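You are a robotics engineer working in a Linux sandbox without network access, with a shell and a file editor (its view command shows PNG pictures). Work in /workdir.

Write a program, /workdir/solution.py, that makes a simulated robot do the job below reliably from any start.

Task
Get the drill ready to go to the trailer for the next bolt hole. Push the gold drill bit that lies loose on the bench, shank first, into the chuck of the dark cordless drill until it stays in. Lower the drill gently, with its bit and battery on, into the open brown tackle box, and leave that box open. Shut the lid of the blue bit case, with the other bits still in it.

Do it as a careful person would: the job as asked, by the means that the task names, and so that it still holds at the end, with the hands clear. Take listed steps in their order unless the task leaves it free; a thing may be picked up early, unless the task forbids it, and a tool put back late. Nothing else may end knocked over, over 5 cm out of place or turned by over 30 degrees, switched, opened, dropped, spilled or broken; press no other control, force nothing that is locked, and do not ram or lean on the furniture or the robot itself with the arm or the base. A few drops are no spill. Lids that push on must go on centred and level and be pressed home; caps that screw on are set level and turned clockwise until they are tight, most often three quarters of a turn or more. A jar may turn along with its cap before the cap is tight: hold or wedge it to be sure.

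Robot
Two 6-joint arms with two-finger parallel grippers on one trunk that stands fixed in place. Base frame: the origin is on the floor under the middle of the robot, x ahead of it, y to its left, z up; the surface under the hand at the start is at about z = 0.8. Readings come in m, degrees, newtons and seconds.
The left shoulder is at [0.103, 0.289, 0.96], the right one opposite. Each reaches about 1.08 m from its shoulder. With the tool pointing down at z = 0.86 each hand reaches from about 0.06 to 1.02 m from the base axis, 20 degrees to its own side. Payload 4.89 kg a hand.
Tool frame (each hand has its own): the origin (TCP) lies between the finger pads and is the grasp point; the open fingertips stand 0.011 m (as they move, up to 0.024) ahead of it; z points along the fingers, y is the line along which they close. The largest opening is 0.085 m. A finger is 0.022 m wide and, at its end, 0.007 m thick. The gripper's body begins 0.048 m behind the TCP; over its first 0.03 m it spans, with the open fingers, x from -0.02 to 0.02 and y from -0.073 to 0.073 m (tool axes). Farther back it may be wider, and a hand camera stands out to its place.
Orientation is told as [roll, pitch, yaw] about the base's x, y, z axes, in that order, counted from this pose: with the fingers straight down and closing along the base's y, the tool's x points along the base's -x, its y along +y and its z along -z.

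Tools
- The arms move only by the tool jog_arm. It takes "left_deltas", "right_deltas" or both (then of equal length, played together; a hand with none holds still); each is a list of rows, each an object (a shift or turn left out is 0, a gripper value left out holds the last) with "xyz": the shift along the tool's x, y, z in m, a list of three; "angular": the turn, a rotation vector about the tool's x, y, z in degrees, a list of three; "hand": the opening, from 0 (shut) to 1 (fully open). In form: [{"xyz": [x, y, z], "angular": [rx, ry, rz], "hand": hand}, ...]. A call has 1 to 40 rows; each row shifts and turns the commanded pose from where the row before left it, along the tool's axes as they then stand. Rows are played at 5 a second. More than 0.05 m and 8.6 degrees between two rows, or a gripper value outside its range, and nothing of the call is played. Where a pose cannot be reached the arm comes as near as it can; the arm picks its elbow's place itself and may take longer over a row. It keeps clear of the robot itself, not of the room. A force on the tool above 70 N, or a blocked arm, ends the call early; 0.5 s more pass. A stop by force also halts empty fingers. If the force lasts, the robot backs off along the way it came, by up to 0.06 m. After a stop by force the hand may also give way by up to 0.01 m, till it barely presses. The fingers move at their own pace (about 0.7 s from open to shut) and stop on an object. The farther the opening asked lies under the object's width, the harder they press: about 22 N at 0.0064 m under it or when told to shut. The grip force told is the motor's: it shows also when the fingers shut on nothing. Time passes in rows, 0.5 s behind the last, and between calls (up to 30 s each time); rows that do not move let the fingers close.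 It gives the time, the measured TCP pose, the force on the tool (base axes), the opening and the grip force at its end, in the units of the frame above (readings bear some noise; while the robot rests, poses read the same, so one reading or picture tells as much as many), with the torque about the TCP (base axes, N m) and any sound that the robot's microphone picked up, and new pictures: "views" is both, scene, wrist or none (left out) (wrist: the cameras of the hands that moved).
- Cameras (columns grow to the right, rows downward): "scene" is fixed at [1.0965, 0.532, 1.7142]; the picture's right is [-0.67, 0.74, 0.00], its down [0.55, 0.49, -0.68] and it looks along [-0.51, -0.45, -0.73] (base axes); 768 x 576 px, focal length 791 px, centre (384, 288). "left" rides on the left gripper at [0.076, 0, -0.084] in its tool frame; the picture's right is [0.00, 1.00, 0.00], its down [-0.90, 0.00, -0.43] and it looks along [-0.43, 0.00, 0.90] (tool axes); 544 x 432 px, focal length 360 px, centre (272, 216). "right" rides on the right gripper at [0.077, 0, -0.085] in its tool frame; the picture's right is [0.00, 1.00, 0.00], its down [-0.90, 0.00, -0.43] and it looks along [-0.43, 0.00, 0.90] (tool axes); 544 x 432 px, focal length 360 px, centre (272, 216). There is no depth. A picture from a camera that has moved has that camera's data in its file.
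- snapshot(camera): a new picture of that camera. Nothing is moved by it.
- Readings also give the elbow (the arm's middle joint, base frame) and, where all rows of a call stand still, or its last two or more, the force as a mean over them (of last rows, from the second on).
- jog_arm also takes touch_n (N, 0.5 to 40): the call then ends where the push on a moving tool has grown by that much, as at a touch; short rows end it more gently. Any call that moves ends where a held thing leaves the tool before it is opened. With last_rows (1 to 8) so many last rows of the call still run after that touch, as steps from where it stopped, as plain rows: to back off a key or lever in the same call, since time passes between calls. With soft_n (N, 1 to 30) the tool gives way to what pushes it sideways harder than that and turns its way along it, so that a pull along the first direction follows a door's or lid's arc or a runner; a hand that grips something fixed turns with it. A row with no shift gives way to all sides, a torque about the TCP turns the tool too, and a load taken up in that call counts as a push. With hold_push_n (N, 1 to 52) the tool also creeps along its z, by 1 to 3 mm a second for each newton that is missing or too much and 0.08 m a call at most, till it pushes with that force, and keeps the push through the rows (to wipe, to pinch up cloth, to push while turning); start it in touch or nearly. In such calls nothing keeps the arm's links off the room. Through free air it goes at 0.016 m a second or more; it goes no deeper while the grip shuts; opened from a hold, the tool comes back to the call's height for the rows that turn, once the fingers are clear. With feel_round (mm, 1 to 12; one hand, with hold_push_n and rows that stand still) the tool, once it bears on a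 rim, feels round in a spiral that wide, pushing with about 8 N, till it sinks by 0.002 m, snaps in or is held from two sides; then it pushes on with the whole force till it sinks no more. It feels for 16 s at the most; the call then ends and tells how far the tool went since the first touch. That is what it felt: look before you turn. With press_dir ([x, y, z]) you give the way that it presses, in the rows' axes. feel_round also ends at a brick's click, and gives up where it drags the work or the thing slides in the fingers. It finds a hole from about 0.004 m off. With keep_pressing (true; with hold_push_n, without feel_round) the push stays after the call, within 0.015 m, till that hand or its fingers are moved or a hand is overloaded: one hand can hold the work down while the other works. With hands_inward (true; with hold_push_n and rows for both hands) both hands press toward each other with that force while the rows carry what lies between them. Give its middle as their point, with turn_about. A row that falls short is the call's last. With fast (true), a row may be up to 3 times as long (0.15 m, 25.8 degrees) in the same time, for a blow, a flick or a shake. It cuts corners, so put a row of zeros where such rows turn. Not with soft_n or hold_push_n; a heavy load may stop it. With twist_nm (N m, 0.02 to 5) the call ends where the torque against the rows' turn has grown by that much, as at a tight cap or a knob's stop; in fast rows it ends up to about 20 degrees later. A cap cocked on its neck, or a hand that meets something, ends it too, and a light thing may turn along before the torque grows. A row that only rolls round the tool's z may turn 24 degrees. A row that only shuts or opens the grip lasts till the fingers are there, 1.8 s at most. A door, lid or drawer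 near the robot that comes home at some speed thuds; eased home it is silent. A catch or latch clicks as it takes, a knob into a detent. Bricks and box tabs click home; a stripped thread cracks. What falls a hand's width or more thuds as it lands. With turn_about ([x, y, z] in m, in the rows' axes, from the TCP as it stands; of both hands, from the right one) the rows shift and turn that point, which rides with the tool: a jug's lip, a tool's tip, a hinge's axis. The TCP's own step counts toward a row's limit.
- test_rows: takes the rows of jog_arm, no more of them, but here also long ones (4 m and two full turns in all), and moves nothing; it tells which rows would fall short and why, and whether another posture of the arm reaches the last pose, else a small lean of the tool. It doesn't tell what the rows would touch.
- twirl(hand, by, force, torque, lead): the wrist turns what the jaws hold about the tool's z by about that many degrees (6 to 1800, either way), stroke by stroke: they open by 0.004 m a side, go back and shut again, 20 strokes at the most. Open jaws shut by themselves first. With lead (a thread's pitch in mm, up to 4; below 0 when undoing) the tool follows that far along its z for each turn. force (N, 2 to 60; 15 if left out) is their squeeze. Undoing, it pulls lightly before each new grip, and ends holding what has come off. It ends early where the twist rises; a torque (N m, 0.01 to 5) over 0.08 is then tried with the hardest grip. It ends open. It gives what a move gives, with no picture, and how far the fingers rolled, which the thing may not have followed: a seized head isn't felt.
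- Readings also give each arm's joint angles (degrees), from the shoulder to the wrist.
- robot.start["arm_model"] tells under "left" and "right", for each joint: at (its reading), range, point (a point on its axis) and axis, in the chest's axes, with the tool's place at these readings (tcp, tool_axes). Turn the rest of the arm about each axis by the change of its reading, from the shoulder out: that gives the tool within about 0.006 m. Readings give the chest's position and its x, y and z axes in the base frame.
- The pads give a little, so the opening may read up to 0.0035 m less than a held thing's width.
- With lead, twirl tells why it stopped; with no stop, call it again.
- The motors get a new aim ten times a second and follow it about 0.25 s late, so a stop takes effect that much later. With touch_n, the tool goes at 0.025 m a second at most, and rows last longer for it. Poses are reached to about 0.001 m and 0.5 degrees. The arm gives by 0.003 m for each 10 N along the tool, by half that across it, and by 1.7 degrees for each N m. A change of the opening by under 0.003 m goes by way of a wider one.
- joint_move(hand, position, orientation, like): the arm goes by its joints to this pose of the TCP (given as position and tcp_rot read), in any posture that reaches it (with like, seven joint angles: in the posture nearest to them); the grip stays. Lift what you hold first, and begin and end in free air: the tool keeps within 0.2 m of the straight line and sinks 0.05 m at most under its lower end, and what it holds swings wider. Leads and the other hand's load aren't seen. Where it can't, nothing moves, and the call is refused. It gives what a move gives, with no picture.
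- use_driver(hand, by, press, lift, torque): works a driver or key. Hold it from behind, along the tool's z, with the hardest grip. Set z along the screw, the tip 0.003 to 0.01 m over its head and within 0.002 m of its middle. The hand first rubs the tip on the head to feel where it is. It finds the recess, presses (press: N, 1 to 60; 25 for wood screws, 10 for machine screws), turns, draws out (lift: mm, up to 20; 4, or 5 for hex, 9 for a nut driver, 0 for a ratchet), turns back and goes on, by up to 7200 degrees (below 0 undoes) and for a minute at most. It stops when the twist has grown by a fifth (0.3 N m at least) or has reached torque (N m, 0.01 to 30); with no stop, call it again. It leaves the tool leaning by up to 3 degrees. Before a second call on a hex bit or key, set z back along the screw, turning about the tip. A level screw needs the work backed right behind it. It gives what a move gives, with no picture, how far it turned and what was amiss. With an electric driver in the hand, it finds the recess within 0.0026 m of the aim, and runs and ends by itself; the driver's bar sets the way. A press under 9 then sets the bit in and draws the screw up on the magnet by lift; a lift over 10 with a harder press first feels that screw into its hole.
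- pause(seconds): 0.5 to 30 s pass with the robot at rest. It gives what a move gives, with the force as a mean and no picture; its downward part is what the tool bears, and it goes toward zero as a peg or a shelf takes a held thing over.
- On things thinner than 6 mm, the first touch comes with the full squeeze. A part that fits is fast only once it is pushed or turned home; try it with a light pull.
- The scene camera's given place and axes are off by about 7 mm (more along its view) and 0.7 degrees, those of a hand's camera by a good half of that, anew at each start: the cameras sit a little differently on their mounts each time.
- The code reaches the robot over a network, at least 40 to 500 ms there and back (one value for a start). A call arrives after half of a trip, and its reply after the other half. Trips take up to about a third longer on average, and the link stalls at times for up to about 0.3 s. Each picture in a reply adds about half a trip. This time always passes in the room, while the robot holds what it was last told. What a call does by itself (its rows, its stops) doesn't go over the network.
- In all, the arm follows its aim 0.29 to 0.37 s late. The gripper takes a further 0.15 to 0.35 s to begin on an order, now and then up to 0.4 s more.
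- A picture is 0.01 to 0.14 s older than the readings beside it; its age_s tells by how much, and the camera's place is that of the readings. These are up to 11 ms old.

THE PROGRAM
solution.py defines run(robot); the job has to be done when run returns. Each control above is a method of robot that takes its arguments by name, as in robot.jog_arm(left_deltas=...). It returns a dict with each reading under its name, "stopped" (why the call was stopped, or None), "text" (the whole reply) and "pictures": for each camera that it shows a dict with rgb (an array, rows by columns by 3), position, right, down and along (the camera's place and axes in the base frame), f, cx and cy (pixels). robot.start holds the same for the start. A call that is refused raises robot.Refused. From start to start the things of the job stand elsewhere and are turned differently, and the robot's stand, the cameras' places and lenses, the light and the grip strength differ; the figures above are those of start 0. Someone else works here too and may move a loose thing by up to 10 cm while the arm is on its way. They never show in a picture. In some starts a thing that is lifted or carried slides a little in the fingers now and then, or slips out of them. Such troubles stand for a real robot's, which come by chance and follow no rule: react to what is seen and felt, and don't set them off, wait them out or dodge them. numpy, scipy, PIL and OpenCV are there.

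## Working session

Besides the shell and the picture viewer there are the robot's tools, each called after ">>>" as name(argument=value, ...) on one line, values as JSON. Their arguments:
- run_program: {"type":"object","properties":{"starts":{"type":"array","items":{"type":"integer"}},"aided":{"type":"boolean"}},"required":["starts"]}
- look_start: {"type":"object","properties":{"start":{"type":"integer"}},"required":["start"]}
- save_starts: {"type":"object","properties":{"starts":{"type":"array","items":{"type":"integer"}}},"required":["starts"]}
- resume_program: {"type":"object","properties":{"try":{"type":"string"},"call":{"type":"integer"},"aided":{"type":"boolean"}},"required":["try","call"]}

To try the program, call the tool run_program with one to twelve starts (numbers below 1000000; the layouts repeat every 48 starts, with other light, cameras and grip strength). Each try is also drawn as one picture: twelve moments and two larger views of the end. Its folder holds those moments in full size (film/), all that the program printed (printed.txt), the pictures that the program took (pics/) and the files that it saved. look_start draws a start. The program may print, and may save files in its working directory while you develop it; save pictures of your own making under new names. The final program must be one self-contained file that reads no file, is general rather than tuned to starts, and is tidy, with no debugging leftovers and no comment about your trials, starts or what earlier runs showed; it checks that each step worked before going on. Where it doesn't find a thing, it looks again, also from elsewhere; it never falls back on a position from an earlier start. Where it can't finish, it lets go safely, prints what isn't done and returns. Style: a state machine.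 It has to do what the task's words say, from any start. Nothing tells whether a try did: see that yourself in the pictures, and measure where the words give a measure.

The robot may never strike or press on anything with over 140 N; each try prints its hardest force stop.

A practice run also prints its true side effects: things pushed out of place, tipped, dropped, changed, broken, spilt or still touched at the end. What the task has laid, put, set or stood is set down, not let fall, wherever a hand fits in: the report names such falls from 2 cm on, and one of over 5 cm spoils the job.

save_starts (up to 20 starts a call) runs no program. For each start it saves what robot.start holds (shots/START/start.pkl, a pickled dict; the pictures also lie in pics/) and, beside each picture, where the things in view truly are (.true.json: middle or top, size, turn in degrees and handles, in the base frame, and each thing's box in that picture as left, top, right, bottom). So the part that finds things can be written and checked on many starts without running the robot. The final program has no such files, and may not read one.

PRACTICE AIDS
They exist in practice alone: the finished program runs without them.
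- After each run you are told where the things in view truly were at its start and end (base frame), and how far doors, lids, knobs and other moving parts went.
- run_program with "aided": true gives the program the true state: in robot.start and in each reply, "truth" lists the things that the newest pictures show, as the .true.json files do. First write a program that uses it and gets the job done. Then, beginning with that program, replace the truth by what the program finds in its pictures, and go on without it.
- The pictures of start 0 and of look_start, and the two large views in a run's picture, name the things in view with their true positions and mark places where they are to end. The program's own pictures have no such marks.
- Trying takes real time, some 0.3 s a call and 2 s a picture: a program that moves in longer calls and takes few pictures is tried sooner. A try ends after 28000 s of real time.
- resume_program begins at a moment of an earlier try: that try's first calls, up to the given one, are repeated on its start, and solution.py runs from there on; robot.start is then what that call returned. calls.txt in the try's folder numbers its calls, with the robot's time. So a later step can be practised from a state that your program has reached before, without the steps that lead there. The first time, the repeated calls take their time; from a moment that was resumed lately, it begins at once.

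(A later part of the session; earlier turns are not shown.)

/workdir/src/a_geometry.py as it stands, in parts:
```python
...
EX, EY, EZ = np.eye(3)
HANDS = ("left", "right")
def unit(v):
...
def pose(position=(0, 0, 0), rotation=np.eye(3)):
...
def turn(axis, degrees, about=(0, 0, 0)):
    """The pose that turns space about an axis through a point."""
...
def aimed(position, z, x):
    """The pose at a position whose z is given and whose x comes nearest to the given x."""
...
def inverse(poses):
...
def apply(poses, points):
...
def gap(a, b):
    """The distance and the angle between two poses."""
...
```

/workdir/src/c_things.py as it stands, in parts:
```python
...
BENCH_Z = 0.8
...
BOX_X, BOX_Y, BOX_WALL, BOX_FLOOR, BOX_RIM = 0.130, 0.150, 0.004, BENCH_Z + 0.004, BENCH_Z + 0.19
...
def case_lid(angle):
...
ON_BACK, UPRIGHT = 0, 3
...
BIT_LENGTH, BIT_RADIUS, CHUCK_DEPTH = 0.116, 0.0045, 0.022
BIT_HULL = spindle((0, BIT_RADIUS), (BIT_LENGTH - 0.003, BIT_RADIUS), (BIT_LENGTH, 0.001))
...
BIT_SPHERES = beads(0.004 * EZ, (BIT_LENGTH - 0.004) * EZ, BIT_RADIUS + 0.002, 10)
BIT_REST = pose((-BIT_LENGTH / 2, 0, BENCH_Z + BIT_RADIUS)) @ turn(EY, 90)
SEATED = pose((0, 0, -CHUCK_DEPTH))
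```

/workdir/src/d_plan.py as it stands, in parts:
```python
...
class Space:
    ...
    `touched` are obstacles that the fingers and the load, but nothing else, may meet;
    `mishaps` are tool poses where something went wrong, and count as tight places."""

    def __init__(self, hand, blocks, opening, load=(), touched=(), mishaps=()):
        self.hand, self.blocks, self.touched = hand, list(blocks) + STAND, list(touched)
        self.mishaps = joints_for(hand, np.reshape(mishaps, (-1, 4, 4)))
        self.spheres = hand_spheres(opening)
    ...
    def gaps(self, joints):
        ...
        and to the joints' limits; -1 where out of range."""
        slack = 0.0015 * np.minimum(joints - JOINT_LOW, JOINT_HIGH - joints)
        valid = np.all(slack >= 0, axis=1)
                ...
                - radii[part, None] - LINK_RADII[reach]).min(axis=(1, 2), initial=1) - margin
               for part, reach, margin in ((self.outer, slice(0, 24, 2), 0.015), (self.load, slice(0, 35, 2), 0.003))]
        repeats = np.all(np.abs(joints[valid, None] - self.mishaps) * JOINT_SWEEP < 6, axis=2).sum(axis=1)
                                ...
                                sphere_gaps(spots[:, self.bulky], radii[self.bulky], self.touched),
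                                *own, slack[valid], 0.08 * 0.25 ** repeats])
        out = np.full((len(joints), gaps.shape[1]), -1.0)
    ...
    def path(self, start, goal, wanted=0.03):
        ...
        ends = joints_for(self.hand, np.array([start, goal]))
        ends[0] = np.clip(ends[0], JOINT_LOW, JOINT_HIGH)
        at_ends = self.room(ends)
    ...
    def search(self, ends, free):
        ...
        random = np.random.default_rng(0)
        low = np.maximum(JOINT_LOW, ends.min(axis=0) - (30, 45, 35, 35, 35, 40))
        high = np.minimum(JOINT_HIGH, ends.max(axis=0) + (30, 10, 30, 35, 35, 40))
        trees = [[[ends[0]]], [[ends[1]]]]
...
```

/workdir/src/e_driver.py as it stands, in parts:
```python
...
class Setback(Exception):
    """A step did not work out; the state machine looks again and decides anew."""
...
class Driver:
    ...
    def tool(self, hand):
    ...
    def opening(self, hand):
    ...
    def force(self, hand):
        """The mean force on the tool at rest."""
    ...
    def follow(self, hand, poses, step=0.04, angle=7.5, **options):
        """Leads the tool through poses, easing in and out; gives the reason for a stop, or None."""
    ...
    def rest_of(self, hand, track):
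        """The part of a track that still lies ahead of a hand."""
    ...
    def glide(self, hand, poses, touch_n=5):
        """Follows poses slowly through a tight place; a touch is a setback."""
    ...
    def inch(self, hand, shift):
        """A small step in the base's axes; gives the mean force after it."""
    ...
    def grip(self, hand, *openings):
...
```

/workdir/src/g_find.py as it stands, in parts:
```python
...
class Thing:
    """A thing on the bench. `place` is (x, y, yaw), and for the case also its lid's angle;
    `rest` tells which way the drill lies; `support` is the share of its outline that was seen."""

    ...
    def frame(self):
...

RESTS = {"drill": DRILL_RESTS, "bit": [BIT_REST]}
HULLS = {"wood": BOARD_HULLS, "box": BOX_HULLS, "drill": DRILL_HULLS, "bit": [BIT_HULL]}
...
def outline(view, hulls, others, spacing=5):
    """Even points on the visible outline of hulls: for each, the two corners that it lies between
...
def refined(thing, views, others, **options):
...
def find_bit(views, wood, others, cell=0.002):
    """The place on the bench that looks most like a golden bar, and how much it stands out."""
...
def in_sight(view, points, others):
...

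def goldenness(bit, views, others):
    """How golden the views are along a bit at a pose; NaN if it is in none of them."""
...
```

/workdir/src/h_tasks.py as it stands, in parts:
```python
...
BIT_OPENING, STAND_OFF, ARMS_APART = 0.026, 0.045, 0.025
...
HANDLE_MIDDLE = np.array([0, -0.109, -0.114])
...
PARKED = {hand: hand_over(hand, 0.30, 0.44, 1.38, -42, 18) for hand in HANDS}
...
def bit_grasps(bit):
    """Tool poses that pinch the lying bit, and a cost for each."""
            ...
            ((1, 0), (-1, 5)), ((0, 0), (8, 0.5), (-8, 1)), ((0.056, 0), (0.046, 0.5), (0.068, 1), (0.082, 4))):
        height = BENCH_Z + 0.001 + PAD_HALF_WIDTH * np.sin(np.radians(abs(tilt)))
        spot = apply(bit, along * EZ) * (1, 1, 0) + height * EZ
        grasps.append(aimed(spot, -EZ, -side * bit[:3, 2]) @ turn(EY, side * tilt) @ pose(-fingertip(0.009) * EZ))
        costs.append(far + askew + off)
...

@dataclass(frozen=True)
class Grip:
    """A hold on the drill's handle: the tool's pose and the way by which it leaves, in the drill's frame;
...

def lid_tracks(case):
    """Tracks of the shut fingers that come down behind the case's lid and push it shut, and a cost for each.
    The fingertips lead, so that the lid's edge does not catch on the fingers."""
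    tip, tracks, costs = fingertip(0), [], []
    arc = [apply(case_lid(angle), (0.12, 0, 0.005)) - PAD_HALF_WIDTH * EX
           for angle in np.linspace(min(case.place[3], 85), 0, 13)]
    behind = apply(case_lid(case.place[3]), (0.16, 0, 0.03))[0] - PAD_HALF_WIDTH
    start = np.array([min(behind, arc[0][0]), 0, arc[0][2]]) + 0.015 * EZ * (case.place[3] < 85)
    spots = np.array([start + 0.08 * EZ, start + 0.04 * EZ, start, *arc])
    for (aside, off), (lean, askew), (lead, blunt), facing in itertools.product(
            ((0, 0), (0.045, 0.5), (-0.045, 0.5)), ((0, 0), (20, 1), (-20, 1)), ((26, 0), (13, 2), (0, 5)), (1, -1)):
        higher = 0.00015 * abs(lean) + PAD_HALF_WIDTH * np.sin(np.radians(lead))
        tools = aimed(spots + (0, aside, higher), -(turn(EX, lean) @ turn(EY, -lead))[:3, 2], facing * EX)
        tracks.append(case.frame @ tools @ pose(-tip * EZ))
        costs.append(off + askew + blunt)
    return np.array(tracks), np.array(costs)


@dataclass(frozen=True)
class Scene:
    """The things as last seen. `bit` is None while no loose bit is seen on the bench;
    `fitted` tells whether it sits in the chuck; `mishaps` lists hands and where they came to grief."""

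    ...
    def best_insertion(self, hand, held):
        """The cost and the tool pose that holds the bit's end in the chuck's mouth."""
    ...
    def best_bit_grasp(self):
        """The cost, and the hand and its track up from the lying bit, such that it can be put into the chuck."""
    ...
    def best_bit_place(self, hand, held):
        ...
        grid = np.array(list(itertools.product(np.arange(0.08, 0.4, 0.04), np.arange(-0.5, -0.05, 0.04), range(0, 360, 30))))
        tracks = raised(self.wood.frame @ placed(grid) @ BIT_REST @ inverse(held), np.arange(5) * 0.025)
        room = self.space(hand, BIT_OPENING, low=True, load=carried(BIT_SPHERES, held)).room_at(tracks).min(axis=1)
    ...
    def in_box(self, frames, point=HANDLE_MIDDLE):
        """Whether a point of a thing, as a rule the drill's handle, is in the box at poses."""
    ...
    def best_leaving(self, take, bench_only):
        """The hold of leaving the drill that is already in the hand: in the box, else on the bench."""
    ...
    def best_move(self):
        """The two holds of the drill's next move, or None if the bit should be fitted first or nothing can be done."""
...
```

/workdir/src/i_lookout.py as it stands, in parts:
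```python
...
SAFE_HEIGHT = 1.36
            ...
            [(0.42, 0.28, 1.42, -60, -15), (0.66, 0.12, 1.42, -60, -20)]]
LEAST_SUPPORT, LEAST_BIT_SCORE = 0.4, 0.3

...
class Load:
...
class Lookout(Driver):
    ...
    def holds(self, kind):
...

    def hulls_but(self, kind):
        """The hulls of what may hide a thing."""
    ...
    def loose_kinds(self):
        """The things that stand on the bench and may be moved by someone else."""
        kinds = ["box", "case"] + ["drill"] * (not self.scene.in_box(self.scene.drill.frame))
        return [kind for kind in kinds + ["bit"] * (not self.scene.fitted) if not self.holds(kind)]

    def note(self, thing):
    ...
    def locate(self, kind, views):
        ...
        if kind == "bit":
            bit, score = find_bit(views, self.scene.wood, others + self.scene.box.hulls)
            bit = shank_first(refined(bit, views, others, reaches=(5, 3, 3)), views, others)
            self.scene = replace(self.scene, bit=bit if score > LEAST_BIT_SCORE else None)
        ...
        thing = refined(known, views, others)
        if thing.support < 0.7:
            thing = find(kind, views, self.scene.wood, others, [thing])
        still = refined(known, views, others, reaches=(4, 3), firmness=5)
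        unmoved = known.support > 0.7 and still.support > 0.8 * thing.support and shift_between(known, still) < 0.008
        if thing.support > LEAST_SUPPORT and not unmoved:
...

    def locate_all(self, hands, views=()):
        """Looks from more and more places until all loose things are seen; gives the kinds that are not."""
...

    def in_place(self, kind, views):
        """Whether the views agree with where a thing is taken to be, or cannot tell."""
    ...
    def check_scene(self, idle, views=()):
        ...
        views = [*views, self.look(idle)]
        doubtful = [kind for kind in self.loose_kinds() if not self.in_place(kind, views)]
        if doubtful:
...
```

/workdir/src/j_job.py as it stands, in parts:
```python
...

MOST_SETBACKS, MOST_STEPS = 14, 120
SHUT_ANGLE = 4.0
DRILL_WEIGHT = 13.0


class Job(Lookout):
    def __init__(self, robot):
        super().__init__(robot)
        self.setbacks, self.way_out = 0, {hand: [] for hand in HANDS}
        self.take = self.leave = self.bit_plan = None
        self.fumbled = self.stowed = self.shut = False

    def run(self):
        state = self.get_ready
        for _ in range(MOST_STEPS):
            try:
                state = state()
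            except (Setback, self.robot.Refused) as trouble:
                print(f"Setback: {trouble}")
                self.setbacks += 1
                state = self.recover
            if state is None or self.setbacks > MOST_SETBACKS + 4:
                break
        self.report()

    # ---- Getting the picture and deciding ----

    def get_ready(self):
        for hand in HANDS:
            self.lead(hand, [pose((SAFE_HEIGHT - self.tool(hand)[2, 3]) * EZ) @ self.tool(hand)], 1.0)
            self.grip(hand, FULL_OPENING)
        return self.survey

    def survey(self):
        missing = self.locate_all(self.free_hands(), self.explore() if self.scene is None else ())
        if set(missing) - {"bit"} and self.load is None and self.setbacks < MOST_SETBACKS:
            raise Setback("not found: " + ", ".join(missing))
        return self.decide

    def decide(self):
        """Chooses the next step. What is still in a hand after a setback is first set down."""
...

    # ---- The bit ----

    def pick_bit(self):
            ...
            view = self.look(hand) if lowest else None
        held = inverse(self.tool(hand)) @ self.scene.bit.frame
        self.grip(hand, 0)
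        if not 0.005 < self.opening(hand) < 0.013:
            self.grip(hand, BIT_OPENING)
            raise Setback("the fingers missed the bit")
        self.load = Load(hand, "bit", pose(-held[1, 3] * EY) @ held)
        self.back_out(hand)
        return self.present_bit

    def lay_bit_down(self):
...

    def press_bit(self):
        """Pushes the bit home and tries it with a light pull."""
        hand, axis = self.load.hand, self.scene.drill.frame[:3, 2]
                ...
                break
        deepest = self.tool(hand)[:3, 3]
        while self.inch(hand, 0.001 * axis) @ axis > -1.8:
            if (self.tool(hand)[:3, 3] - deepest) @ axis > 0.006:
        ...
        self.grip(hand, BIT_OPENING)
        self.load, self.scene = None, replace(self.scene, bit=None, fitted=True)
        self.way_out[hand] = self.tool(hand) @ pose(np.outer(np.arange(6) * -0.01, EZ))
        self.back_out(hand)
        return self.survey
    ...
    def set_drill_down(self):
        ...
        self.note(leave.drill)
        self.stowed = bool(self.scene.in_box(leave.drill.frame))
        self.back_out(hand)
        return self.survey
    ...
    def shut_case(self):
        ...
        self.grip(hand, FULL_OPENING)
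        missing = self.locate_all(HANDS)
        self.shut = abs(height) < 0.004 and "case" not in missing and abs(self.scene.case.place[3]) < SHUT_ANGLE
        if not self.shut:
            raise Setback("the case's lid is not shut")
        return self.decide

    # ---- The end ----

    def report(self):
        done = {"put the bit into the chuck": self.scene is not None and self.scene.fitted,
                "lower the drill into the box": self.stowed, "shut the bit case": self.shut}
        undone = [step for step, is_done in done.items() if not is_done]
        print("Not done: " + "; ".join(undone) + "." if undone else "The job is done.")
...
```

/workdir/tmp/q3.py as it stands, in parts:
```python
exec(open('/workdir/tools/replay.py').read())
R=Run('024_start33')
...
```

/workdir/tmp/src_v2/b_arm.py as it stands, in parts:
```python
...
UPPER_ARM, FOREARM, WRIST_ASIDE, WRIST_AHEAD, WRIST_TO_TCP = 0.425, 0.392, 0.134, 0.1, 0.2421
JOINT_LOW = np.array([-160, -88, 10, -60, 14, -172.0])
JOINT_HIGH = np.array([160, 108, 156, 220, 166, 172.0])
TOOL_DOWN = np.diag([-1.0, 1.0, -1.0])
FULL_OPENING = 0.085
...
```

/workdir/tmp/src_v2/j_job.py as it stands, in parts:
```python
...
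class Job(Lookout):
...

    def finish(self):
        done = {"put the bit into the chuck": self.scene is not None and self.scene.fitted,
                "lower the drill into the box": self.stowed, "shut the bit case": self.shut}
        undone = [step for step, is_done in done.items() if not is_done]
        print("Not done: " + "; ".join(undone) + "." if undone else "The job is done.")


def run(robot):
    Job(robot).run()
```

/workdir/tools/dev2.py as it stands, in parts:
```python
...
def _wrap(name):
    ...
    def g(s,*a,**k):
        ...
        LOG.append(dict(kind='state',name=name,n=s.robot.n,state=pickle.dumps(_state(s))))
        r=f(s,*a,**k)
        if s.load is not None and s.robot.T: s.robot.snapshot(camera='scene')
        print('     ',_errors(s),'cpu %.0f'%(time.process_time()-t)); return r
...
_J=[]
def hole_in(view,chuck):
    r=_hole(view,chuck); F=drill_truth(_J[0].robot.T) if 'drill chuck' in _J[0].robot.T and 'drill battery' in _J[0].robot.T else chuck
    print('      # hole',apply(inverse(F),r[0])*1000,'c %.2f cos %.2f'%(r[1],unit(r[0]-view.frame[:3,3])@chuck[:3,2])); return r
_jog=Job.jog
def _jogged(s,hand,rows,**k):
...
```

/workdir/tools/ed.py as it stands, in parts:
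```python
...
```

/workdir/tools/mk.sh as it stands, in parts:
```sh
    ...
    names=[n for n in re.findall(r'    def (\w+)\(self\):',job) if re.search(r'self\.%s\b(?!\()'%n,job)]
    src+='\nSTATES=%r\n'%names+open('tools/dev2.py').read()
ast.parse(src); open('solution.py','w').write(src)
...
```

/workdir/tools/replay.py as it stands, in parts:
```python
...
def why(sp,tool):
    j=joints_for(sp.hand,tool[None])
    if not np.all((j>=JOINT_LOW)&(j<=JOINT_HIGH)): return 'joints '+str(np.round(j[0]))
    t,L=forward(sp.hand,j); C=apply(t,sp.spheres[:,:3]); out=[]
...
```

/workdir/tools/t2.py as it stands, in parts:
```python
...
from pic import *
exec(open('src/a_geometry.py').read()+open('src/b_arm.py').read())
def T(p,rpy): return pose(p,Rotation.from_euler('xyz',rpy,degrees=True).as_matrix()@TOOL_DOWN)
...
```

View /workdir/tmp/two.png

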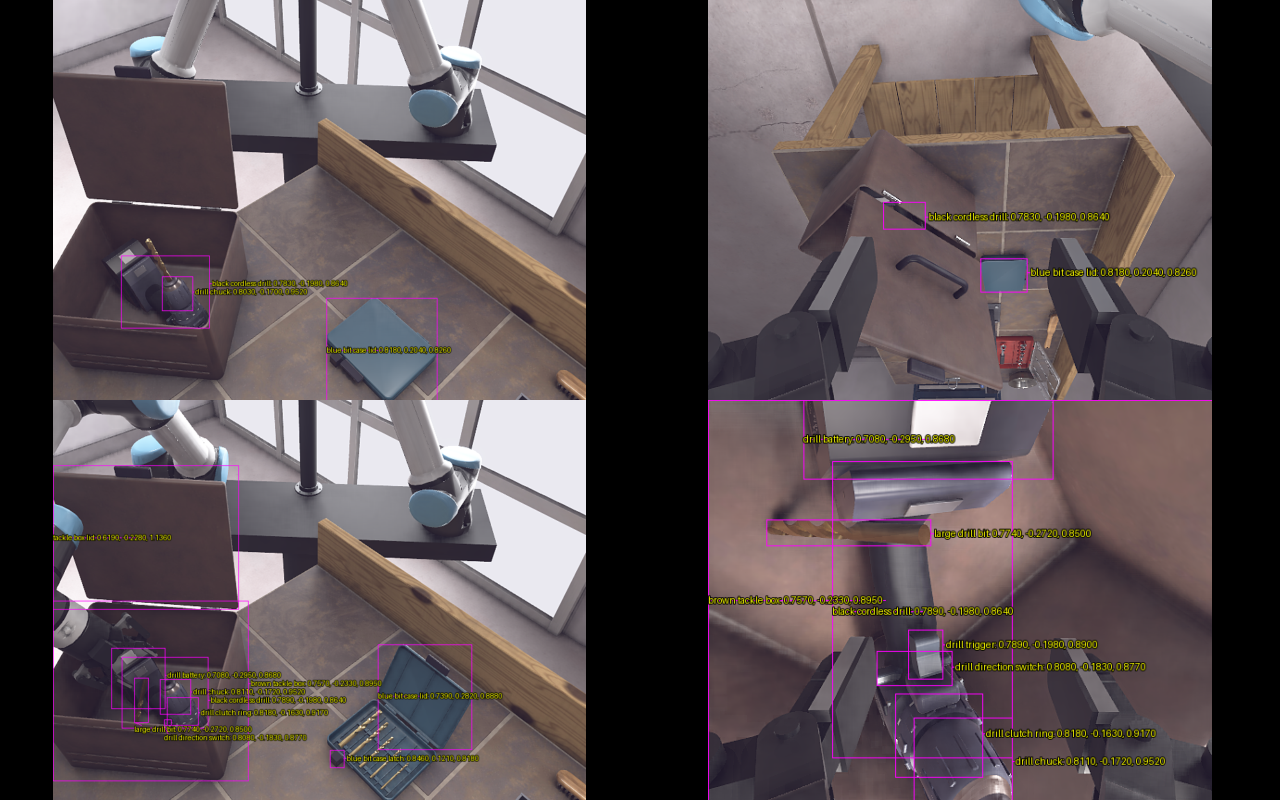

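```bash
cd /workdir && cat > tmp/e1.py <<'E'
exec(open('tools/ed.py').read())
edit('src/b_arm.py',
('''JOINT_LOW = np.array([-160, -88, 10, -60, 14, -172.0])
JOINT_HIGH = np.array([160, 108, 156, 220, 166, 172.0])
''','''# The joints' ranges; the wrist's swing toward its own forearm ends sooner than the other way.
JOINT_LOW = {"left": np.array([-160, -88, 10, -60, 35, -172.0]), "right": np.array([-160, -88, 10, -60, 14, -172.0])}
JOINT_HIGH = {"left": np.array([160, 108, 156, 220, 166, 172.0]), "right": np.array([160, 108, 156, 220, 145, 172.0])}
'''))
edit('src/d_plan.py',
('''        self.mishaps = joints_for''','''        self.low, self.high = JOINT_LOW[hand], JOINT_HIGH[hand]
        self.mishaps = joints_for'''),
('np.minimum(joints - JOINT_LOW, JOINT_HIGH - joints)','np.minimum(joints - self.low, self.high - joints)'),
('np.clip(ends[0], JOINT_LOW, JOINT_HIGH)','np.clip(ends[0], self.low, self.high)'),
('np.maximum(JOINT_LOW, ends','np.maximum(self.low, ends'),('np.minimum(JOINT_HIGH, ends','np.minimum(self.high, ends'),
('0.08 * 0.25 ** repeats','0.08 * 0.25 ** repeats - 0.002'),
('and count as tight places."""','and count as tight places, then as closed ones."""'),
('slice(0, 24, 2), 0.015','slice(0, 24, 2), 0.020'))
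cut('src/h_tasks.py','def lid_tracks','@dataclass(frozen=True)\nclass Scene','''def lid_tracks(case):
    """Tracks of the shut fingers that come down behind the case's lid and push it shut, and a cost for each.
    The fingertips lead, keep to one spot of the lid and avoid its tab, so that its edge does not catch on them."""
    tip, tracks, costs = fingertip(0), [], []
    arc = [apply(case_lid(angle), (0.12, 0, 0.005)) - PAD_HALF_WIDTH * EX for angle in np.linspace(case.place[3], 0, 17)]
    behind = apply(case_lid(case.place[3]), (0.16, 0, 0.03))[0] - PAD_HALF_WIDTH
    start = np.array([min(behind, arc[0][0]), 0, arc[0][2]]) + 0.015 * EZ * (case.place[3] < 85)
    spots = np.array([start + 0.08 * EZ, start + 0.04 * EZ, start, *arc])
    for (aside, off), (lean, askew), (lead, blunt), facing in itertools.product(
            ((0.052, 0), (-0.052, 0), (0, 3)), ((0, 0), (20, 1), (-20, 1)), ((26, 0), (13, 2), (0, 5)), (1, -1)):
        higher = 0.00015 * abs(lean) + PAD_HALF_WIDTH * np.sin(np.radians(lead))
        tools = aimed(spots + (0, aside, higher), -(turn(EX, lean) @ turn(EY, -lead))[:3, 2], facing * EX)
        tracks.append(case.frame @ tools @ pose(-tip * EZ))
        costs.append(off + askew + blunt)
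    return np.array(tracks), np.array(costs)


''')
edit('tools/replay.py',('(j>=JOINT_LOW)&(j<=JOINT_HIGH)','(j>=sp.low)&(j<=sp.high)'))
E
python tmp/e1.py; cat tmp/p11.py; (time timeout 560 python tmp/p11.py $(seq 0 2 47) > tmp/p11a.txt 2>&1 &  timeout 560 python tmp/p11.py $(seq 1 2 47) > tmp/p11b.txt 2>&1; wait); cat tmp/p11a.txt tmp/p11b.txt | cut -c1-170
```

```text
exec(open('/workdir/tools/vt.py').read())
exec(open('/workdir/tmp/p4.py').read().split('\n',1)[1].split("if __name__")[0])
import time
ims=[]
for s in ([int(a) for a in sys.argv[1:]] or range(48)):
    L=layout(s)
    if L is None: continue
    th,bit=L; c=apply(bit,0.058*EZ); S=Scene(bit=Thing('bit',(c[0],c[1],135.)),**th); t=time.time(); out=[]; im=draw(s,th,bit)
    for k in range(7):
        m=S.best_move()
        if m:
            take,leave=m; inside=S.in_box(leave.drill.frame)
            p=S.space(take.hand,take.grip.width,skip=['drill'],load=S.drill_spheres(inverse(take.grip.tool))).path(take.loaded[-1],leave.loaded[-1])
            p0=S.space(take.hand,take.grip.opening).path(PARKED[take.hand],take.empty[-1])
            S=replace(S,drill=leave.drill); p1=S.space(take.hand,take.grip.opening).path(leave.empty[-1],PARKED[take.hand])
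            out.append('%s:%s%s'%(take.hand[0],'BOX' if inside else 'rest%d'%leave.drill.rest,[None if q is None else len(q) for q in (p0,p,p1)]))
            P=lambda p:np.round(np.column_stack([(0.6-p[:,1])*230,(1.08-p[:,0])*230])).astype(np.int32)
            for h in leave.drill.hulls: cv2.polylines(im,[cv2.convexHull(P(h))],True,(0,170,0) if leave.drill.rest==0 else (200,0,200),1)
            if inside: break
        elif not S.fitted and S.drill.rest==0:
            c,r=S.best_bit_grasp()
            if r is None: out.append('NO BIT'); break
            h,tr=r; held=inverse(tr[0])@S.bit.frame; c2,tool=S.best_insertion(h,held)
            p=S.space(h,0.009,load=carried(BIT_SPHERES,held)).path(tr[-1],pose(0.045*S.drill.frame[:3,2])@tool)
            out.append('%s:bit %.1f %s'%(h[0],c,None if p is None else len(p))); S=replace(S,bit=None,fitted=True)
        else: out.append('STUCK'); break
    tr,c=lid_tracks(S.case); lid=[(c+shortage(S.space(h,0,skip=['case'],touched=S.case.blocks[:1]).room_at(tr).min(1))).min() for h in HANDS]
    print(s,*out,'lid',np.round(lid,1),'%.0fs'%(time.time()-t),flush=True); ims.append(im)
while len(ims)%7: ims.append(ims[0]*0)
if 0: cv2.imwrite('tmp/a.png',np.vstack([np.hstack(ims[i:i+7]) for i in range(0,len(ims),7)]))
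2 l:rest0[83, 24, 87] r:bit 1.0 30 r:BOX[109, 141, 83] lid [0.  3.1] 17s
4 r:rest0[122, 50, 111] r:bit 0.5 53 l:BOX[77, 64, 96] lid [ 0. inf] 16s
6 l:rest0[98, 18, 85] l:bit 5.9 52 r:BOX[126, 88, 65] lid [0. 4.] 25s
8 l:bit 5.4 64 r:BOX[106, 53, 74] lid [0.  3.1] 7s
10 r:bit 1.4 51 r:BOX[90, 44, 77] lid [0.  3.1] 6s
12 l:rest0[89, 11, 77] r:bit 1.2 53 r:BOX[113, 113, 82] lid [ 0. inf] 16s
16 l:rest0[96, 17, 79] r:bit 0.4 53 r:BOX[110, 49, 72] lid [0.  1.3] 12s
18 l:rest0[94, 30, 88] r:bit 1.3 54 r:BOX[108, 94, 60] lid [0.  1.3] 13s
20 r:bit 3.9 38 r:BOX[103, 63, 82] lid [ 0. inf] 10s
22 l:rest0[85, 30, 90] r:bit 1.3 75 r:BOX[110, 45, 69] lid [0. 1.] 13s
24 l:rest0[71, 27, 74] r:bit 3.0 59 r:BOX[114, 57, 79] lid [ 0. inf] 24s
26 l:rest0[82, 13, 77] l:bit 2.6 169 r:BOX[143, 80, 73] lid [ 0. inf] 20s
28 l:rest3[82, 59, 87] r:rest0[211, 49, 122] r:bit 1.4 58 r:BOX[121, 66, 68] lid [ 0. inf] 23s
30 l:rest3[79, 66, 105] r:rest0[78, 50, 102] r:bit 0.9 52 r:BOX[111, 40, 91] lid [ 0. inf] 15s
32 l:bit 13.0 110 l:BOX[74, 70, 92] lid [ 0. inf] 8s
34 r:rest0[90, 26, 100] r:bit 1.0 53 r:BOX[108, 55, 72] lid [0.  1.3] 8s
36 r:rest0[96, 15, 98] r:bit 0.9 33 r:BOX[107, 43, 65] lid [0.  3.1] 8s
38 l:bit 5.4 69 r:BOX[76, 53, 89] lid [0. 1.] 7s
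40 r:bit 2.6 50 r:BOX[85, 66, 80] lid [0.  1.3] 8s
42 l:bit 7.9 44 l:BOX[108, 81, 96] lid [0.  3.1] 10s
44 l:rest0[106, 17, 93] r:bit 1.5 47 r:BOX[111, 91, 69] lid [0. 1.] 13s
46 l:bit 5.4 64 r:BOX[97, 46, 76] lid [0. 4.] 8s
1 l:bit 12.8 55 l:BOX[98, 75, 87] lid [ 0. 14.] 11s
3 l:rest0[90, 91, 77] l:bit 2.5 79 r:BOX[158, 74, 67] lid [ 0. inf] 15s
5 l:rest0[96, 22, 86] r:bit 1.0 41 r:BOX[112, 71, 65] lid [0. 4.] 15s
7 r:rest0[91, 17, 98] l:bit 5.4 47 r:BOX[106, 69, 67] lid [0.  1.6] 25s
9 r:rest0[101, 28, 117] r:bit 1.1 50 r:BOX[113, 119, 79] lid [0.  9.2] 16s
11 l:rest0[77, 57, 78] r:bit 1.4 45 r:BOX[155, 80, 74] lid [0.  4.5] 17s
13 l:rest0[85, 31, 76] r:bit 1.3 49 r:BOX[117, 122, 90] lid [0.  3.6] 15s
15 r:bit 6.4 67 r:BOX[119, 72, 61] lid [0. 4.] 9s
19 l:rest0[76, 26, 87] r:bit 1.1 46 r:BOX[110, 108, 69] lid [0.  3.3] 13s
21 r:bit 1.2 54 r:BOX[80, 40, 83] lid [0.  3.1] 6s
23 r:bit 1.0 50 r:BOX[86, 46, 91] lid [ 0. inf] 8s
25 l:rest3[91, 48, 95] r:rest0[118, 50, 110] r:bit 0.4 66 r:BOX[113, 40, 93] lid [0.  3.1] 19s
27 l:rest0[70, 20, 77] r:bit 1.5 45 r:BOX[125, 73, 70] lid [ 0. inf] 13s
29 l:bit 2.7 70 r:BOX[108, 101, 90] lid [ 0. inf] 8s
33 l:rest3[93, 57, 104] l:rest0[131, 62, 87] l:bit 5.7 69 r:BOX[116, 90, 67] lid [0.  4.2] 29s
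35 r:bit 2.5 52 l:BOX[83, 76, 97] lid [0.  3.1] 7s
37 l:rest0[93, 36, 92] r:bit 1.1 43 r:BOX[106, 43, 73] lid [0. 1.] 12s
39 l:rest0[91, 19, 86] r:bit 1.1 48 r:BOX[112, 61, 63] lid [0.  3.1] 9s
41 l:bit 4.0 73 r:BOX[102, 35, 90] lid [ 0. inf] 7s
43 l:bit 5.5 54 r:BOX[118, 99, 89] lid [ 0. inf] 11s
45 r:bit 1.3 56 l:BOX[82, 84, 94] lid [ 0. inf] 9s
47 r:bit 0.8 53 r:BOX[117, 108, 82] lid [0. 4.] 10s
real	4m49.717s
user	4m39.585s
sys	0m1.696s
```

```bash
cd /workdir && cat > tmp/q4.py <<'E'
exec(open('/workdir/tools/replay.py').read())
def bit_sign(drill,views,others):
    """contrast of gold along the bit against beside it, best over small offsets"""
    steps=np.arange(-8,9)*0.002
    offs=np.array(list(itertools.product(steps,steps,[0])))
    line_=np.outer(np.linspace(0.015,BIT_LENGTH-CHUCK_DEPTH-0.006,16),EZ)
    out=[]
    for v in views:
        mid=apply(drill,line_); seen=in_sight(v,mid,others)
        ray=unit(mid[8]-v.frame[:3,3]); side=np.cross(ray,drill[:3,2]); 
        if seen.sum()>=8 and np.linalg.norm(side)>0.3:
            spots=apply(drill,offs[:,None]+line_[seen])
            on,a,b=(sample(v.shares['bit'],v.project(spots+k*unit(side))).mean(1) for k in (0,0.011,-0.011))
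            out.append((on-np.maximum(a,b),np.linalg.norm(mid[8]-v.frame[:3,3]),np.linalg.norm(side)))
    return out
import os
for d in sys.argv[1:]:
    R=Run(d); st=[e for e in R.L if e['kind']=='state']
    for a,b in zip(st,st[1:]):
        if a['name']=='survey':
            j=Fake(b); 
            if j.load is not None or j.scene.drill.rest!=0: continue
            V=R.views(a['n'],b['n'],j.cameras); inbox=j.scene.in_box(j.scene.drill.frame)
            o=bit_sign(j.scene.drill.frame,V,j.hulls_but('drill'))
            s='%s %d fitted=%d box=%d  mean %.2f n=%d each %s'%(d,a['n'],j.scene.fitted,inbox,np.mean([x[0] for x in o],axis=0).max() if o else np.nan,len(o),np.round([x[0].max() for x in o],2))
            if inbox:
                others=j.hulls_but('drill'); n=sum(len(outline(v,j.scene.drill.hulls,others)[0]) for v in V)
                r=refined(j.scene.drill,V,others); T=R.truth(b['n'])
                s+=' | pts %d sup %.2f %s'%(n,r.support,show(inverse(drill_truth(T))@r.frame))
            print(s,flush=True)
E
python tmp/q4.py 024_start{25,28,33,7,8} 021_start{0,1,3,5,6}
```

```text
024_start25 134 fitted=0 box=0  mean 0.01 n=5 each [0.07 0.14 0.12 0.   0.09]
024_start25 233 fitted=1 box=0  mean 0.53 n=5 each [0.57 0.46 0.58 0.72 0.53]
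024_start25 310 fitted=1 box=1  mean 0.28 n=3 each [0.34 0.49 0.4 ] | pts 177 sup 0.80 [ 2.   2.5 -4.9] [ 0.3 -0.3  7.5]
024_start25 354 fitted=1 box=1  mean 0.36 n=2 each [0.41 0.32] | pts 154 sup 0.76 [ 1.1  2.6 -5. ] [ 0.3 -0.2  7.6]
024_start28 132 fitted=0 box=0  mean 0.02 n=4 each [0.1  0.12 0.12 0.07]
024_start28 215 fitted=1 box=0  mean 0.43 n=4 each [0.56 0.37 0.39 0.56]
024_start28 285 fitted=1 box=1  mean 0.28 n=1 each [0.28] | pts 119 sup 0.79 [ 1.9  2.7 -5.2] [-0.1  0.1 -3.5]
024_start33 132 fitted=0 box=0  mean 0.01 n=2 each [0.03 0.01]
024_start33 218 fitted=1 box=0  mean 0.70 n=1 each [0.7]
024_start33 291 fitted=1 box=1  mean nan n=0 each [] | pts 83 sup 0.88 [ 1.4  2.7 -5.2] [ 0.2 -0.2 -2.2]
024_start33 336 fitted=1 box=1  mean nan n=0 each [] | pts 73 sup 0.90 [ 1.   2.6 -5.1] [ 0.2 -0.2 -2.2]
024_start7 4 fitted=0 box=0  mean 0.01 n=6 each [0.02 0.02 0.06 0.02 0.06 0.1 ]
024_start7 108 fitted=0 box=0  mean 0.02 n=5 each [0.01 0.01 0.07 0.05 0.09]
024_start7 161 fitted=0 box=0  mean 0.05 n=3 each [0.07 0.07 0.16]
024_start7 257 fitted=1 box=0  mean 0.42 n=3 each [0.49 0.48 0.32]
024_start7 327 fitted=1 box=1  mean 0.13 n=2 each [0.22 0.14] | pts 279 sup 0.72 [-1.7  2.  -4.9] [ 0.3  0.2 -2.3]
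024_start7 368 fitted=1 box=1  mean 0.13 n=2 each [0.24 0.12] | pts 273 sup 0.74 [-1.2  2.4 -5. ] [ 0.3  0.1 -2.4]
024_start8 4 fitted=0 box=0  mean 0.01 n=2 each [0.01 0.  ]
024_start8 89 fitted=1 box=0  mean 0.64 n=2 each [0.46 0.86]
024_start8 156 fitted=1 box=1  mean 0.30 n=4 each [0.24 0.2  0.54 0.44] | pts 228 sup 0.75 [-1.2 -0.4 -4.1] [ 0.1 -0.2 -3.5]
024_start8 199 fitted=1 box=1  mean 0.30 n=3 each [0.32 0.49 0.34] | pts 225 sup 0.76 [-1.9 -0.4 -4.1] [ 0.1 -0.1 -3.2]
021_start0 4 fitted=0 box=0  mean 0.04 n=2 each [0.08 0.02]
021_start0 53 fitted=0 box=0  mean -0.00 n=3 each [ 0.09  0.05 -0.02]
021_start0 137 fitted=1 box=0  mean 0.42 n=3 each [0.61 0.62 0.1 ]Traceback (most recent call last):
  File "/workdir/tmp/q4.py", line 21, in <module>
    j=Fake(b);
  File "<string>", line 15, in __init__
  File "<string>", line 11, in rich
  File "<string>", line 11, in rich
TypeError: Grip.__init__() missing 2 required positional arguments: 'width' and 'opening'
```

```bash
cd /workdir && cp -r src tmp/src_v3 && cat > tmp/e2.py <<'E'
exec(open('tools/ed.py').read())
cut('src/g_find.py','def goldenness','def hole_in','''def bit_sign(drill, view, others):
    """How much more golden a view is where a bit would stand out of the chuck than beside that line;
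    zero if the view does not show it from the side."""
    spots = apply(drill, np.outer(np.linspace(0.015, 0.085, 16), EZ))
    across = np.cross(unit(spots[8] - view.frame[:3, 3]), drill[:3, 2])
    spots = spots[in_sight(view, spots, others)]
    if len(spots) < 8 or np.linalg.norm(across) < 0.3:
        return 0.0
    lines = spots + np.linspace(-0.02, 0.02, 21)[:, None, None] * unit(across)
    golden = sample(view.shares["bit"], view.project(lines)).mean(axis=1)
    return np.max(golden[5:-5] - np.maximum(golden[:-10], golden[10:]))


''')
edit('src/g_find.py',('"bit": [BIT_REST]}','"bit": BIT_RESTS}'),
('`rest` tells which way the drill lies;','`rest` tells how it lies;'))
edit('src/c_things.py',('''BIT_REST = pose((-BIT_LENGTH / 2, 0, BENCH_Z + BIT_RADIUS)) @ turn(EY, 90)
SEATED = pose((0, 0, -CHUCK_DEPTH))''','''SEATED = pose((0, 0, -CHUCK_DEPTH))
# The loose bit lies on the bench, or in the box if it has fallen there.
BIT_RESTS = [pose((-BIT_LENGTH / 2, 0, floor + BIT_RADIUS)) @ turn(EY, 90) for floor in (BENCH_Z, BOX_FLOOR)]'''))
edit('src/h_tasks.py',
('''        height = BENCH_Z + 0.001 + PAD_HALF_WIDTH * np.sin(np.radians(abs(tilt)))
        spot = apply(bit, along * EZ) * (1, 1, 0) + height * EZ
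''','''        spot = apply(bit, along * EZ) + (0.001 - BIT_RADIUS + PAD_HALF_WIDTH * np.sin(np.radians(abs(tilt)))) * EZ
'''),('@ BIT_REST @','@ BIT_RESTS[0] @'),
('''`bit` is None while no loose bit is seen on the bench;
    `fitted` tells whether it sits in the chuck;''','''`bit` is None while no loose bit is seen;
    `fitted` tells whether it stands in the chuck;'''))
edit('src/i_lookout.py',
('LEAST_SUPPORT, LEAST_BIT_SCORE = 0.4, 0.3','LEAST_SUPPORT, GOOD_SUPPORT = 0.4, 0.7\nLEAST_BIT_SCORE, LEAST_BIT_SIGN = 0.3, 0.18'),
('''    def hulls_but(self, kind):''','''    def look_into_box(self, hands):
        views = []
        for hand in hands:
            views += self.look_at(hand, self.scene.box.frame[:3, 3] + (BOX_RIM - 0.02) * EZ, lambda rays: 20 * (1 + rays[:, 2]))
            self.park(hand)
        return views

    def sees_bit_in_chuck(self, views):
        """Whether the bit stands in the chuck; where the views do not show it, the hands take closer ones."""
        drill, others, close = self.scene.drill.frame, self.hulls_but("drill"), []

        def cost_of(rays):
            return 8 * np.abs(rays @ drill[:3, 2]) + sum(4 * np.abs(rays @ view.frame[:3, 2]) for view in close)

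        def seen():
            return any(bit_sign(drill, view, others) > LEAST_BIT_SIGN for view in views + close)

        for hand in HANDS * 2:
            if not seen():
                close += self.look_at(hand, apply(drill, 0.06 * EZ), cost_of)
                self.park(hand)
        return seen()

    def hulls_but(self, kind):'''),
('''        """The things that stand on the bench and may be moved by someone else."""
        kinds = ["box", "case"] + ["drill"] * (not self.scene.in_box(self.scene.drill.frame))
        return [kind for kind in kinds + ["bit"] * (not self.scene.fitted) if not self.holds(kind)]
''','''        """The things that stand free and may be moved by someone else."""
        return [kind for kind in ["box", "case", "drill"] + ["bit"] * (not self.scene.fitted) if not self.holds(kind)]

    def boxed(self, kind):
        """Whether a thing is taken to lie in the box, whose walls hide much of it."""
        thing = getattr(self.scene, kind)
        return kind in ("drill", "bit") and thing is not None and not self.holds(kind) and bool(
            self.scene.in_box(thing.frame, HANDLE_MIDDLE if kind == "drill" else BIT_LENGTH / 2 * EZ))
'''),
('''            bit, score = find_bit(views, self.scene.wood, others + self.scene.box.hulls)
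            bit = shank_first''','''            bit, score = find_bit(views, self.scene.wood, others)
            bit = replace(bit, rest=int(self.scene.in_box(bit.frame, BIT_LENGTH / 2 * EZ)))
            bit = shank_first'''),
('''        if thing.support < 0.7:''','''        if thing.support < (LEAST_SUPPORT if self.boxed(kind) else GOOD_SUPPORT):'''),
('known.support > 0.7 and','known.support > GOOD_SUPPORT and'),
('''        doubtful = [kind for kind in self.loose_kinds() if not self.in_place(kind, views)]''',
 '''        doubtful = [kind for kind in self.loose_kinds() if not self.boxed(kind) and not self.in_place(kind, views)]'''),
)
cut('src/i_lookout.py','    def locate_all','    def in_place','''    def locate_all(self, hands, views):
        """Adds views from more and more places until all loose things are seen; gives the kinds that are not."""
        missing = self.loose_kinds()
        for places in LOOKOUTS:
            if places is not LOOKOUTS[0]:
                views += self.look_round(hands, places)
            if places is LOOKOUTS[1] or any(self.boxed(kind) for kind in missing):
                views += self.look_into_box(hands)
            missing = [kind for kind in missing if not self.locate(kind, views)]
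            if not missing:
                break
        return missing

''')
cut('src/j_job.py','MOST_SETBACKS, MOST','    # ---- The bit ----','''MOST_SETBACKS, MOST_STEPS = 14, 120
SHUT_ANGLE = 4.0
DRILL_WEIGHT = 13.0


class Job(Lookout):
    def __init__(self, robot):
        super().__init__(robot)
        self.setbacks, self.way_out = 0, {hand: [] for hand in HANDS}
        self.take = self.leave = self.bit_plan = None
        self.fumbled = self.fast = self.stowed = self.shut = False

    def run(self):
        state = self.get_ready
        for _ in range(MOST_STEPS):
            try:
                state = state()
            except Exception as trouble:
                print(f"Setback: {trouble}")
                self.setbacks += 1
                state = self.recover
            if state is None or self.setbacks > MOST_SETBACKS + 4:
                break
        self.finish()

    # ---- Getting the picture and deciding ----

    def get_ready(self):
        for hand in HANDS:
            self.lead(hand, [pose((SAFE_HEIGHT - self.tool(hand)[2, 3]) * EZ) @ self.tool(hand)], 1.0)
            self.grip(hand, FULL_OPENING)
        return self.survey

    def survey(self):
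        """Finds all things anew, and with them how much of the job is done."""
        hands, self.stowed = self.free_hands(), False
        views = self.explore() if self.scene is None else self.look_round(hands, LOOKOUTS[0])
        missing = set(self.locate_all(hands, views)) - {"bit"}
        if self.load is not None:
            return self.decide
        if missing:
            raise Setback("not found: " + ", ".join(missing))
        self.scene = replace(self.scene, fitted=self.scene.bit is None and self.sees_bit_in_chuck(views))
        if self.fast and not self.scene.fitted:
            self.fast = False
            raise Setback("the bit is not seen in the chuck")
        self.stowed = self.fast and self.boxed("drill")
        return self.decide

    def decide(self):
        """Chooses the next step. What is still in a hand after a setback is first set down."""
        giving_up = self.setbacks >= MOST_SETBACKS
        if self.holds("bit"):
            return self.lay_bit_down
        if self.holds("drill"):
            self.leave = self.scene.best_leaving(self.take, self.fumbled or giving_up)
            return self.carry_drill
        self.park(*HANDS)
        if giving_up or (self.stowed and self.shut):
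            return None
        if self.stowed:
            return self.shut_case
        if self.scene.fitted and not self.fast and self.scene.drill.rest == ON_BACK:
            return self.retake_bit
        self.setbacks += 4 * (self.scene.bit is None and not self.scene.fitted)
        move = self.scene.best_move()
        if move is not None:
            self.take, self.leave = move
            return self.take_drill
        self.bit_plan = self.scene.best_bit_grasp()[1] if self.scene.drill.rest == ON_BACK else None
        if self.bit_plan is None:
            raise Setback("no way to go on was found")
        return self.pick_bit

    def recover(self):
        """Sees whether the load is still held and backs out of where the trouble was. Later plans avoid
        that place, until trouble with both hands parked shows that no other plan is left."""
        if self.load is not None:
            self.force(self.load.hand)
            if self.opening(self.load.hand) < (0.02 if self.holds("drill") else 0.004):
                self.load = None
        if self.scene is not None:
            away = [(hand, self.tool(hand)) for hand in HANDS if gap(self.tool(hand), PARKED[hand])[0] > 0.05]
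            self.scene = replace(self.scene, mishaps=(*self.scene.mishaps, *away) if away else ())
        for hand in HANDS:
            try:
                self.back_out(hand, touch_n=14)
            finally:
                self.way_out[hand] = []
        return self.survey

    def enter(self, hand, track):
        """Goes down a track that leads away from a tight place, and keeps it as the way out."""
        self.way_out[hand] = track
        self.glide(hand, track[::-1])

    def back_out(self, hand, touch_n=8):
        if len(self.way_out[hand]):
            self.glide(hand, self.rest_of(hand, self.way_out[hand]), touch_n + DRILL_WEIGHT * self.holds("drill"))
        self.way_out[hand] = []

''')
edit('src/j_job.py',
('''    def press_bit(self):
        """Pushes the bit home and tries it with a light pull."""''','''    def retake_bit(self):
        """Takes hold of a bit that stands in the chuck but has not been tried there."""
        held = inverse(bit_grasps(BIT_RESTS[0])[0][0]) @ BIT_RESTS[0]
        loose = replace(self.scene, fitted=False)
        options = {hand: loose.best_insertion(hand, held) for hand in HANDS}
        hand = min(HANDS, key=lambda hand: options[hand][0])
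        track = pose(-CHUCK_DEPTH * loose.drill.frame[:3, 2]) @ options[hand][1] @ BACKWARDS
        self.grip(hand, BIT_OPENING)
        self.go(hand, track[-1])
        self.enter(hand, track)
        self.pinch_bit(hand, held)
        self.scene = loose
        return self.press_bit

    def press_bit(self):
        """Pushes the bit home and tries it with a light pull, a firmer one if no snap was heard."""'''),
('''        deepest = self.tool(hand)[:3, 3]
        while self.inch(hand, 0.001 * axis) @ axis > -1.8:''','''        deepest, pull = self.tool(hand)[:3, 3], 1.8 if "snap" in self.reading["text"] else 3.5
        while self.inch(hand, 0.001 * axis) @ axis > -pull:'''),
('''        self.load, self.scene = None, replace(self.scene, bit=None, fitted=True)
        self.way_out[hand] = self.tool(hand) @ pose(np.outer(np.arange(6) * -0.01, EZ))
''','''        self.load, self.fast, self.scene = None, True, replace(self.scene, bit=None, fitted=True)
        self.way_out[hand] = self.tool(hand) @ BACKWARDS
'''),
('''        held = inverse(self.tool(hand)) @ self.scene.bit.frame
        self.grip(hand, 0)
        if not 0.005 < self.opening(hand) < 0.013:
            self.grip(hand, BIT_OPENING)
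            raise Setback("the fingers missed the bit")
        self.load = Load(hand, "bit", pose(-held[1, 3] * EY) @ held)
        self.back_out(hand)
        return self.present_bit
''','''        self.pinch_bit(hand, inverse(self.tool(hand)) @ self.scene.bit.frame)
        self.back_out(hand)
        return self.present_bit

    def pinch_bit(self, hand, held):
        """Shuts the fingers on the bit, which they centre between them."""
        self.grip(hand, 0)
        if not 0.005 < self.opening(hand) < 0.013:
            self.grip(hand, BIT_OPENING)
            raise Setback("the fingers missed the bit")
        self.load = Load(hand, "bit", pose(-held[1, 3] * EY) @ held)
'''),
('DRILL_WEIGHT = 13.0\n','DRILL_WEIGHT = 13.0\nBACKWARDS = pose(np.outer(np.arange(6) * -0.01, EZ))\n'),
('''        self.stowed = bool(self.scene.in_box(leave.drill.frame))
''',''),
('''        missing = self.locate_all(HANDS)
        self.shut = abs(height) < 0.004 and "case" not in missing and abs(self.scene.case.place[3]) < SHUT_ANGLE
        if not self.shut:
            raise Setback("the case's lid is not shut")
        return self.decide
''','''        following = self.survey()
        self.shut = abs(height) < 0.004 and abs(self.scene.case.place[3]) < SHUT_ANGLE
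        if not self.shut:
            raise Setback("the case's lid is not shut")
        return following
'''),
('''    def report(self):
        done = {"put the bit into the chuck": self.scene is not None and self.scene.fitted,
                "lower the drill into the box": self.stowed, "shut the bit case": self.shut}
''','''    def finish(self):
        """Sets down, right where it is, what could not be put anywhere else, and tells how far the job got."""
        if self.load is not None:
            hand, start = self.load.hand, self.tool(self.load.hand)
            if self.follow(hand, [pose((BENCH_Z - start[2, 3]) * EZ) @ start], step=0.005, touch_n=8):
                self.grip(hand, FULL_OPENING if self.holds("drill") else BIT_OPENING)
                self.follow(hand, [self.tool(hand) @ pose(-0.08 * EZ)], step=0.005, touch_n=8)
        done = {"put the bit into the chuck": self.fast, "lower the drill into the box": self.stowed,
                "shut the bit case": self.shut}
'''))
edit('tools/dev2.py',('''        r=f(s,*a,**k)
        if s.load''','''        try: r=f(s,*a,**k)
        except Setback: raise
        except Exception: print('Traceback',traceback.format_exc()[-900:]); raise
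        if s.load'''),
('''_jog=Job.jog''','''_sees=Job.sees_bit_in_chuck
def _sees_logged(s,views):
    n=s.robot.n; r=_sees(s,views); print('      # sign',r,s.robot.n-n,np.array([bit_sign(s.scene.drill.frame,v,s.hulls_but('drill')) for v in views])); return r
Job.sees_bit_in_chuck=_sees_logged
_jog=Job.jog'''))
E
python tmp/e2.py && grep -n "BIT_REST\b" src/*.py tools/*.py tmp/p4.py tmp/p11.py; tools/mk.sh dev; cat tools/vt.py | head -40; ls tmp/*.py | tr '\n' ' '
```

```text
exec(open('/workdir/tools/off.py').read())
from data import *
from montage import montage
np.set_printoptions(precision=2,suppress=True,linewidth=160)
def true_world(T):
    W={}
    B=T.get('tackle box')
    if B: W['box']=placed([*B['top'][:2],B['yaw']])
    L=T['blue bit case lid']; W['case']=placed([*L['pivot'][:2],np.degrees(np.arctan2(L['axis'][0],-L['axis'][1]))]); W['lid']=L['now']
    W['bench']=np.array([L['pivot'][0]-0.7262+0.241,L['pivot'][1]-0.2922+0.087,45])
    c=T['drill chuck']; a=unit(c['axis']); m=np.array(c['pivot']); D=T['black cordless drill']
    if a[2]>0.5: W['drill']=placed([m[0],m[1],np.degrees(np.arctan2(a[0],-a[1]))])@DRILL_RESTS[0]
    else:
        y=m-np.array(D['centre']); y=unit(y-a*(y@a)); side=np.sign(np.cross(y,a)[2]); R=DRILL_RESTS[1 if side>0 else 2]; W['drill']=placed([m[0],m[1],np.degrees(np.arctan2(a[1],a[0])-np.arctan2(R[1,2],R[0,2]))])@R
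    if 'large drill bit' in T: b=T['large drill bit']; W['bit']=(np.array(b['centre']),b['yaw'])
    return W
exec(''.join(open(f).read() for f in sorted(glob.glob('/workdir/src/[f-h]_*.py'))))
def views_of(L):
    cams={h:Camera() for h in HANDS}; V=[]
    for e in L:
        c=e['camera']
        if c=='scene': continue
        o=HANDS[c=='left']; v=View(cams[c],e['pic'],e['opening'][c],arm_hulls(o,e['tools'][o],e['opening'][o])); v.hand=c; v.e=e; V.append(v)
    return V,cams
def true_things(W):
    yaw=lambda F:np.degrees(np.arctan2(F[1,0],F[0,0])); P=lambda F:(F[0,3],F[1,3],yaw(F))
    r=0 if W['drill'][2,2]>0.5 else 1 if W['drill'][2,0]>0 else 2
    T={'wood':Thing('wood',tuple(W['bench'])),'case':Thing('case',P(W['case'])+(W['lid'],)),'drill':Thing('drill',P(W['drill']@inverse(DRILL_RESTS[r])),r)}
    if 'box' in W: T['box']=Thing('box',P(W['box']))
    return T
def bare_of(v,T):
    cover=v.mask([h for t in T.values() for h in t.hulls]+[corners(T['wood'].blocks[2])])|v.hidden
    return v.mask([apply(T['wood'].frame,BENCH_TOP)])&(1-cv2.dilate(cover,np.ones((9,9),np.uint8)))
def calibrated(d,bench=True):
    L=load_log(d); W=true_world(all_truth(L)); V,cams=views_of(L); C=Calibration(cams.values())
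    for v in V[:2]: C.add_fingers(v)
    C.solve()
    for h in HANDS: cams[h].cast=colour_cast([v for v in V if v.hand==h][:4])
    if bench:
        for v in V[:8]: C.add_bench(v,bare_of(v,true_things(W)))
tmp/b1.py tmp/c1.py tmp/c2.py tmp/c3.py tmp/c4.py tmp/c5.py tmp/c6.py tmp/c7.py tmp/c8.py tmp/c9.py tmp/e1.py tmp/e2.py tmp/e3.py tmp/e4.py tmp/f1.py tmp/f2.py tmp/f3.py tmp/ins.py tmp/o1.py tmp/p1.py tmp/p10.py tmp/p11.py tmp/p2.py tmp/p3.py tmp/p4.py tmp/p5.py tmp/p6.py tmp/p7.py tmp/p8.py tmp/p9.py tmp/q1.py tmp/q2.py tmp/q3.py tmp/q4.py tmp/r1.py tmp/r2.py tmp/r3.py tmp/r4.py tmp/r5.py tmp/r6.py tmp/r7.py tmp/s1.py tmp/s2.py tmp/x1.py tmp/x2.py tmp/x3.py tmp/x4.py 
```

```bash
cd /workdir && python - <<'E'
exec(open('tools/ed.py').read())
edit('src/i_lookout.py',('''            bit, score = find_bit(views, self.scene.wood, others)
''','''            standing = [apply(self.scene.drill.frame @ SEATED, BIT_HULL)] * (self.scene.drill.rest == ON_BACK)
            bit, score = find_bit(views, self.scene.wood, others + standing)
'''))
E
tools/mk.sh dev
```

```text
(no output)
```

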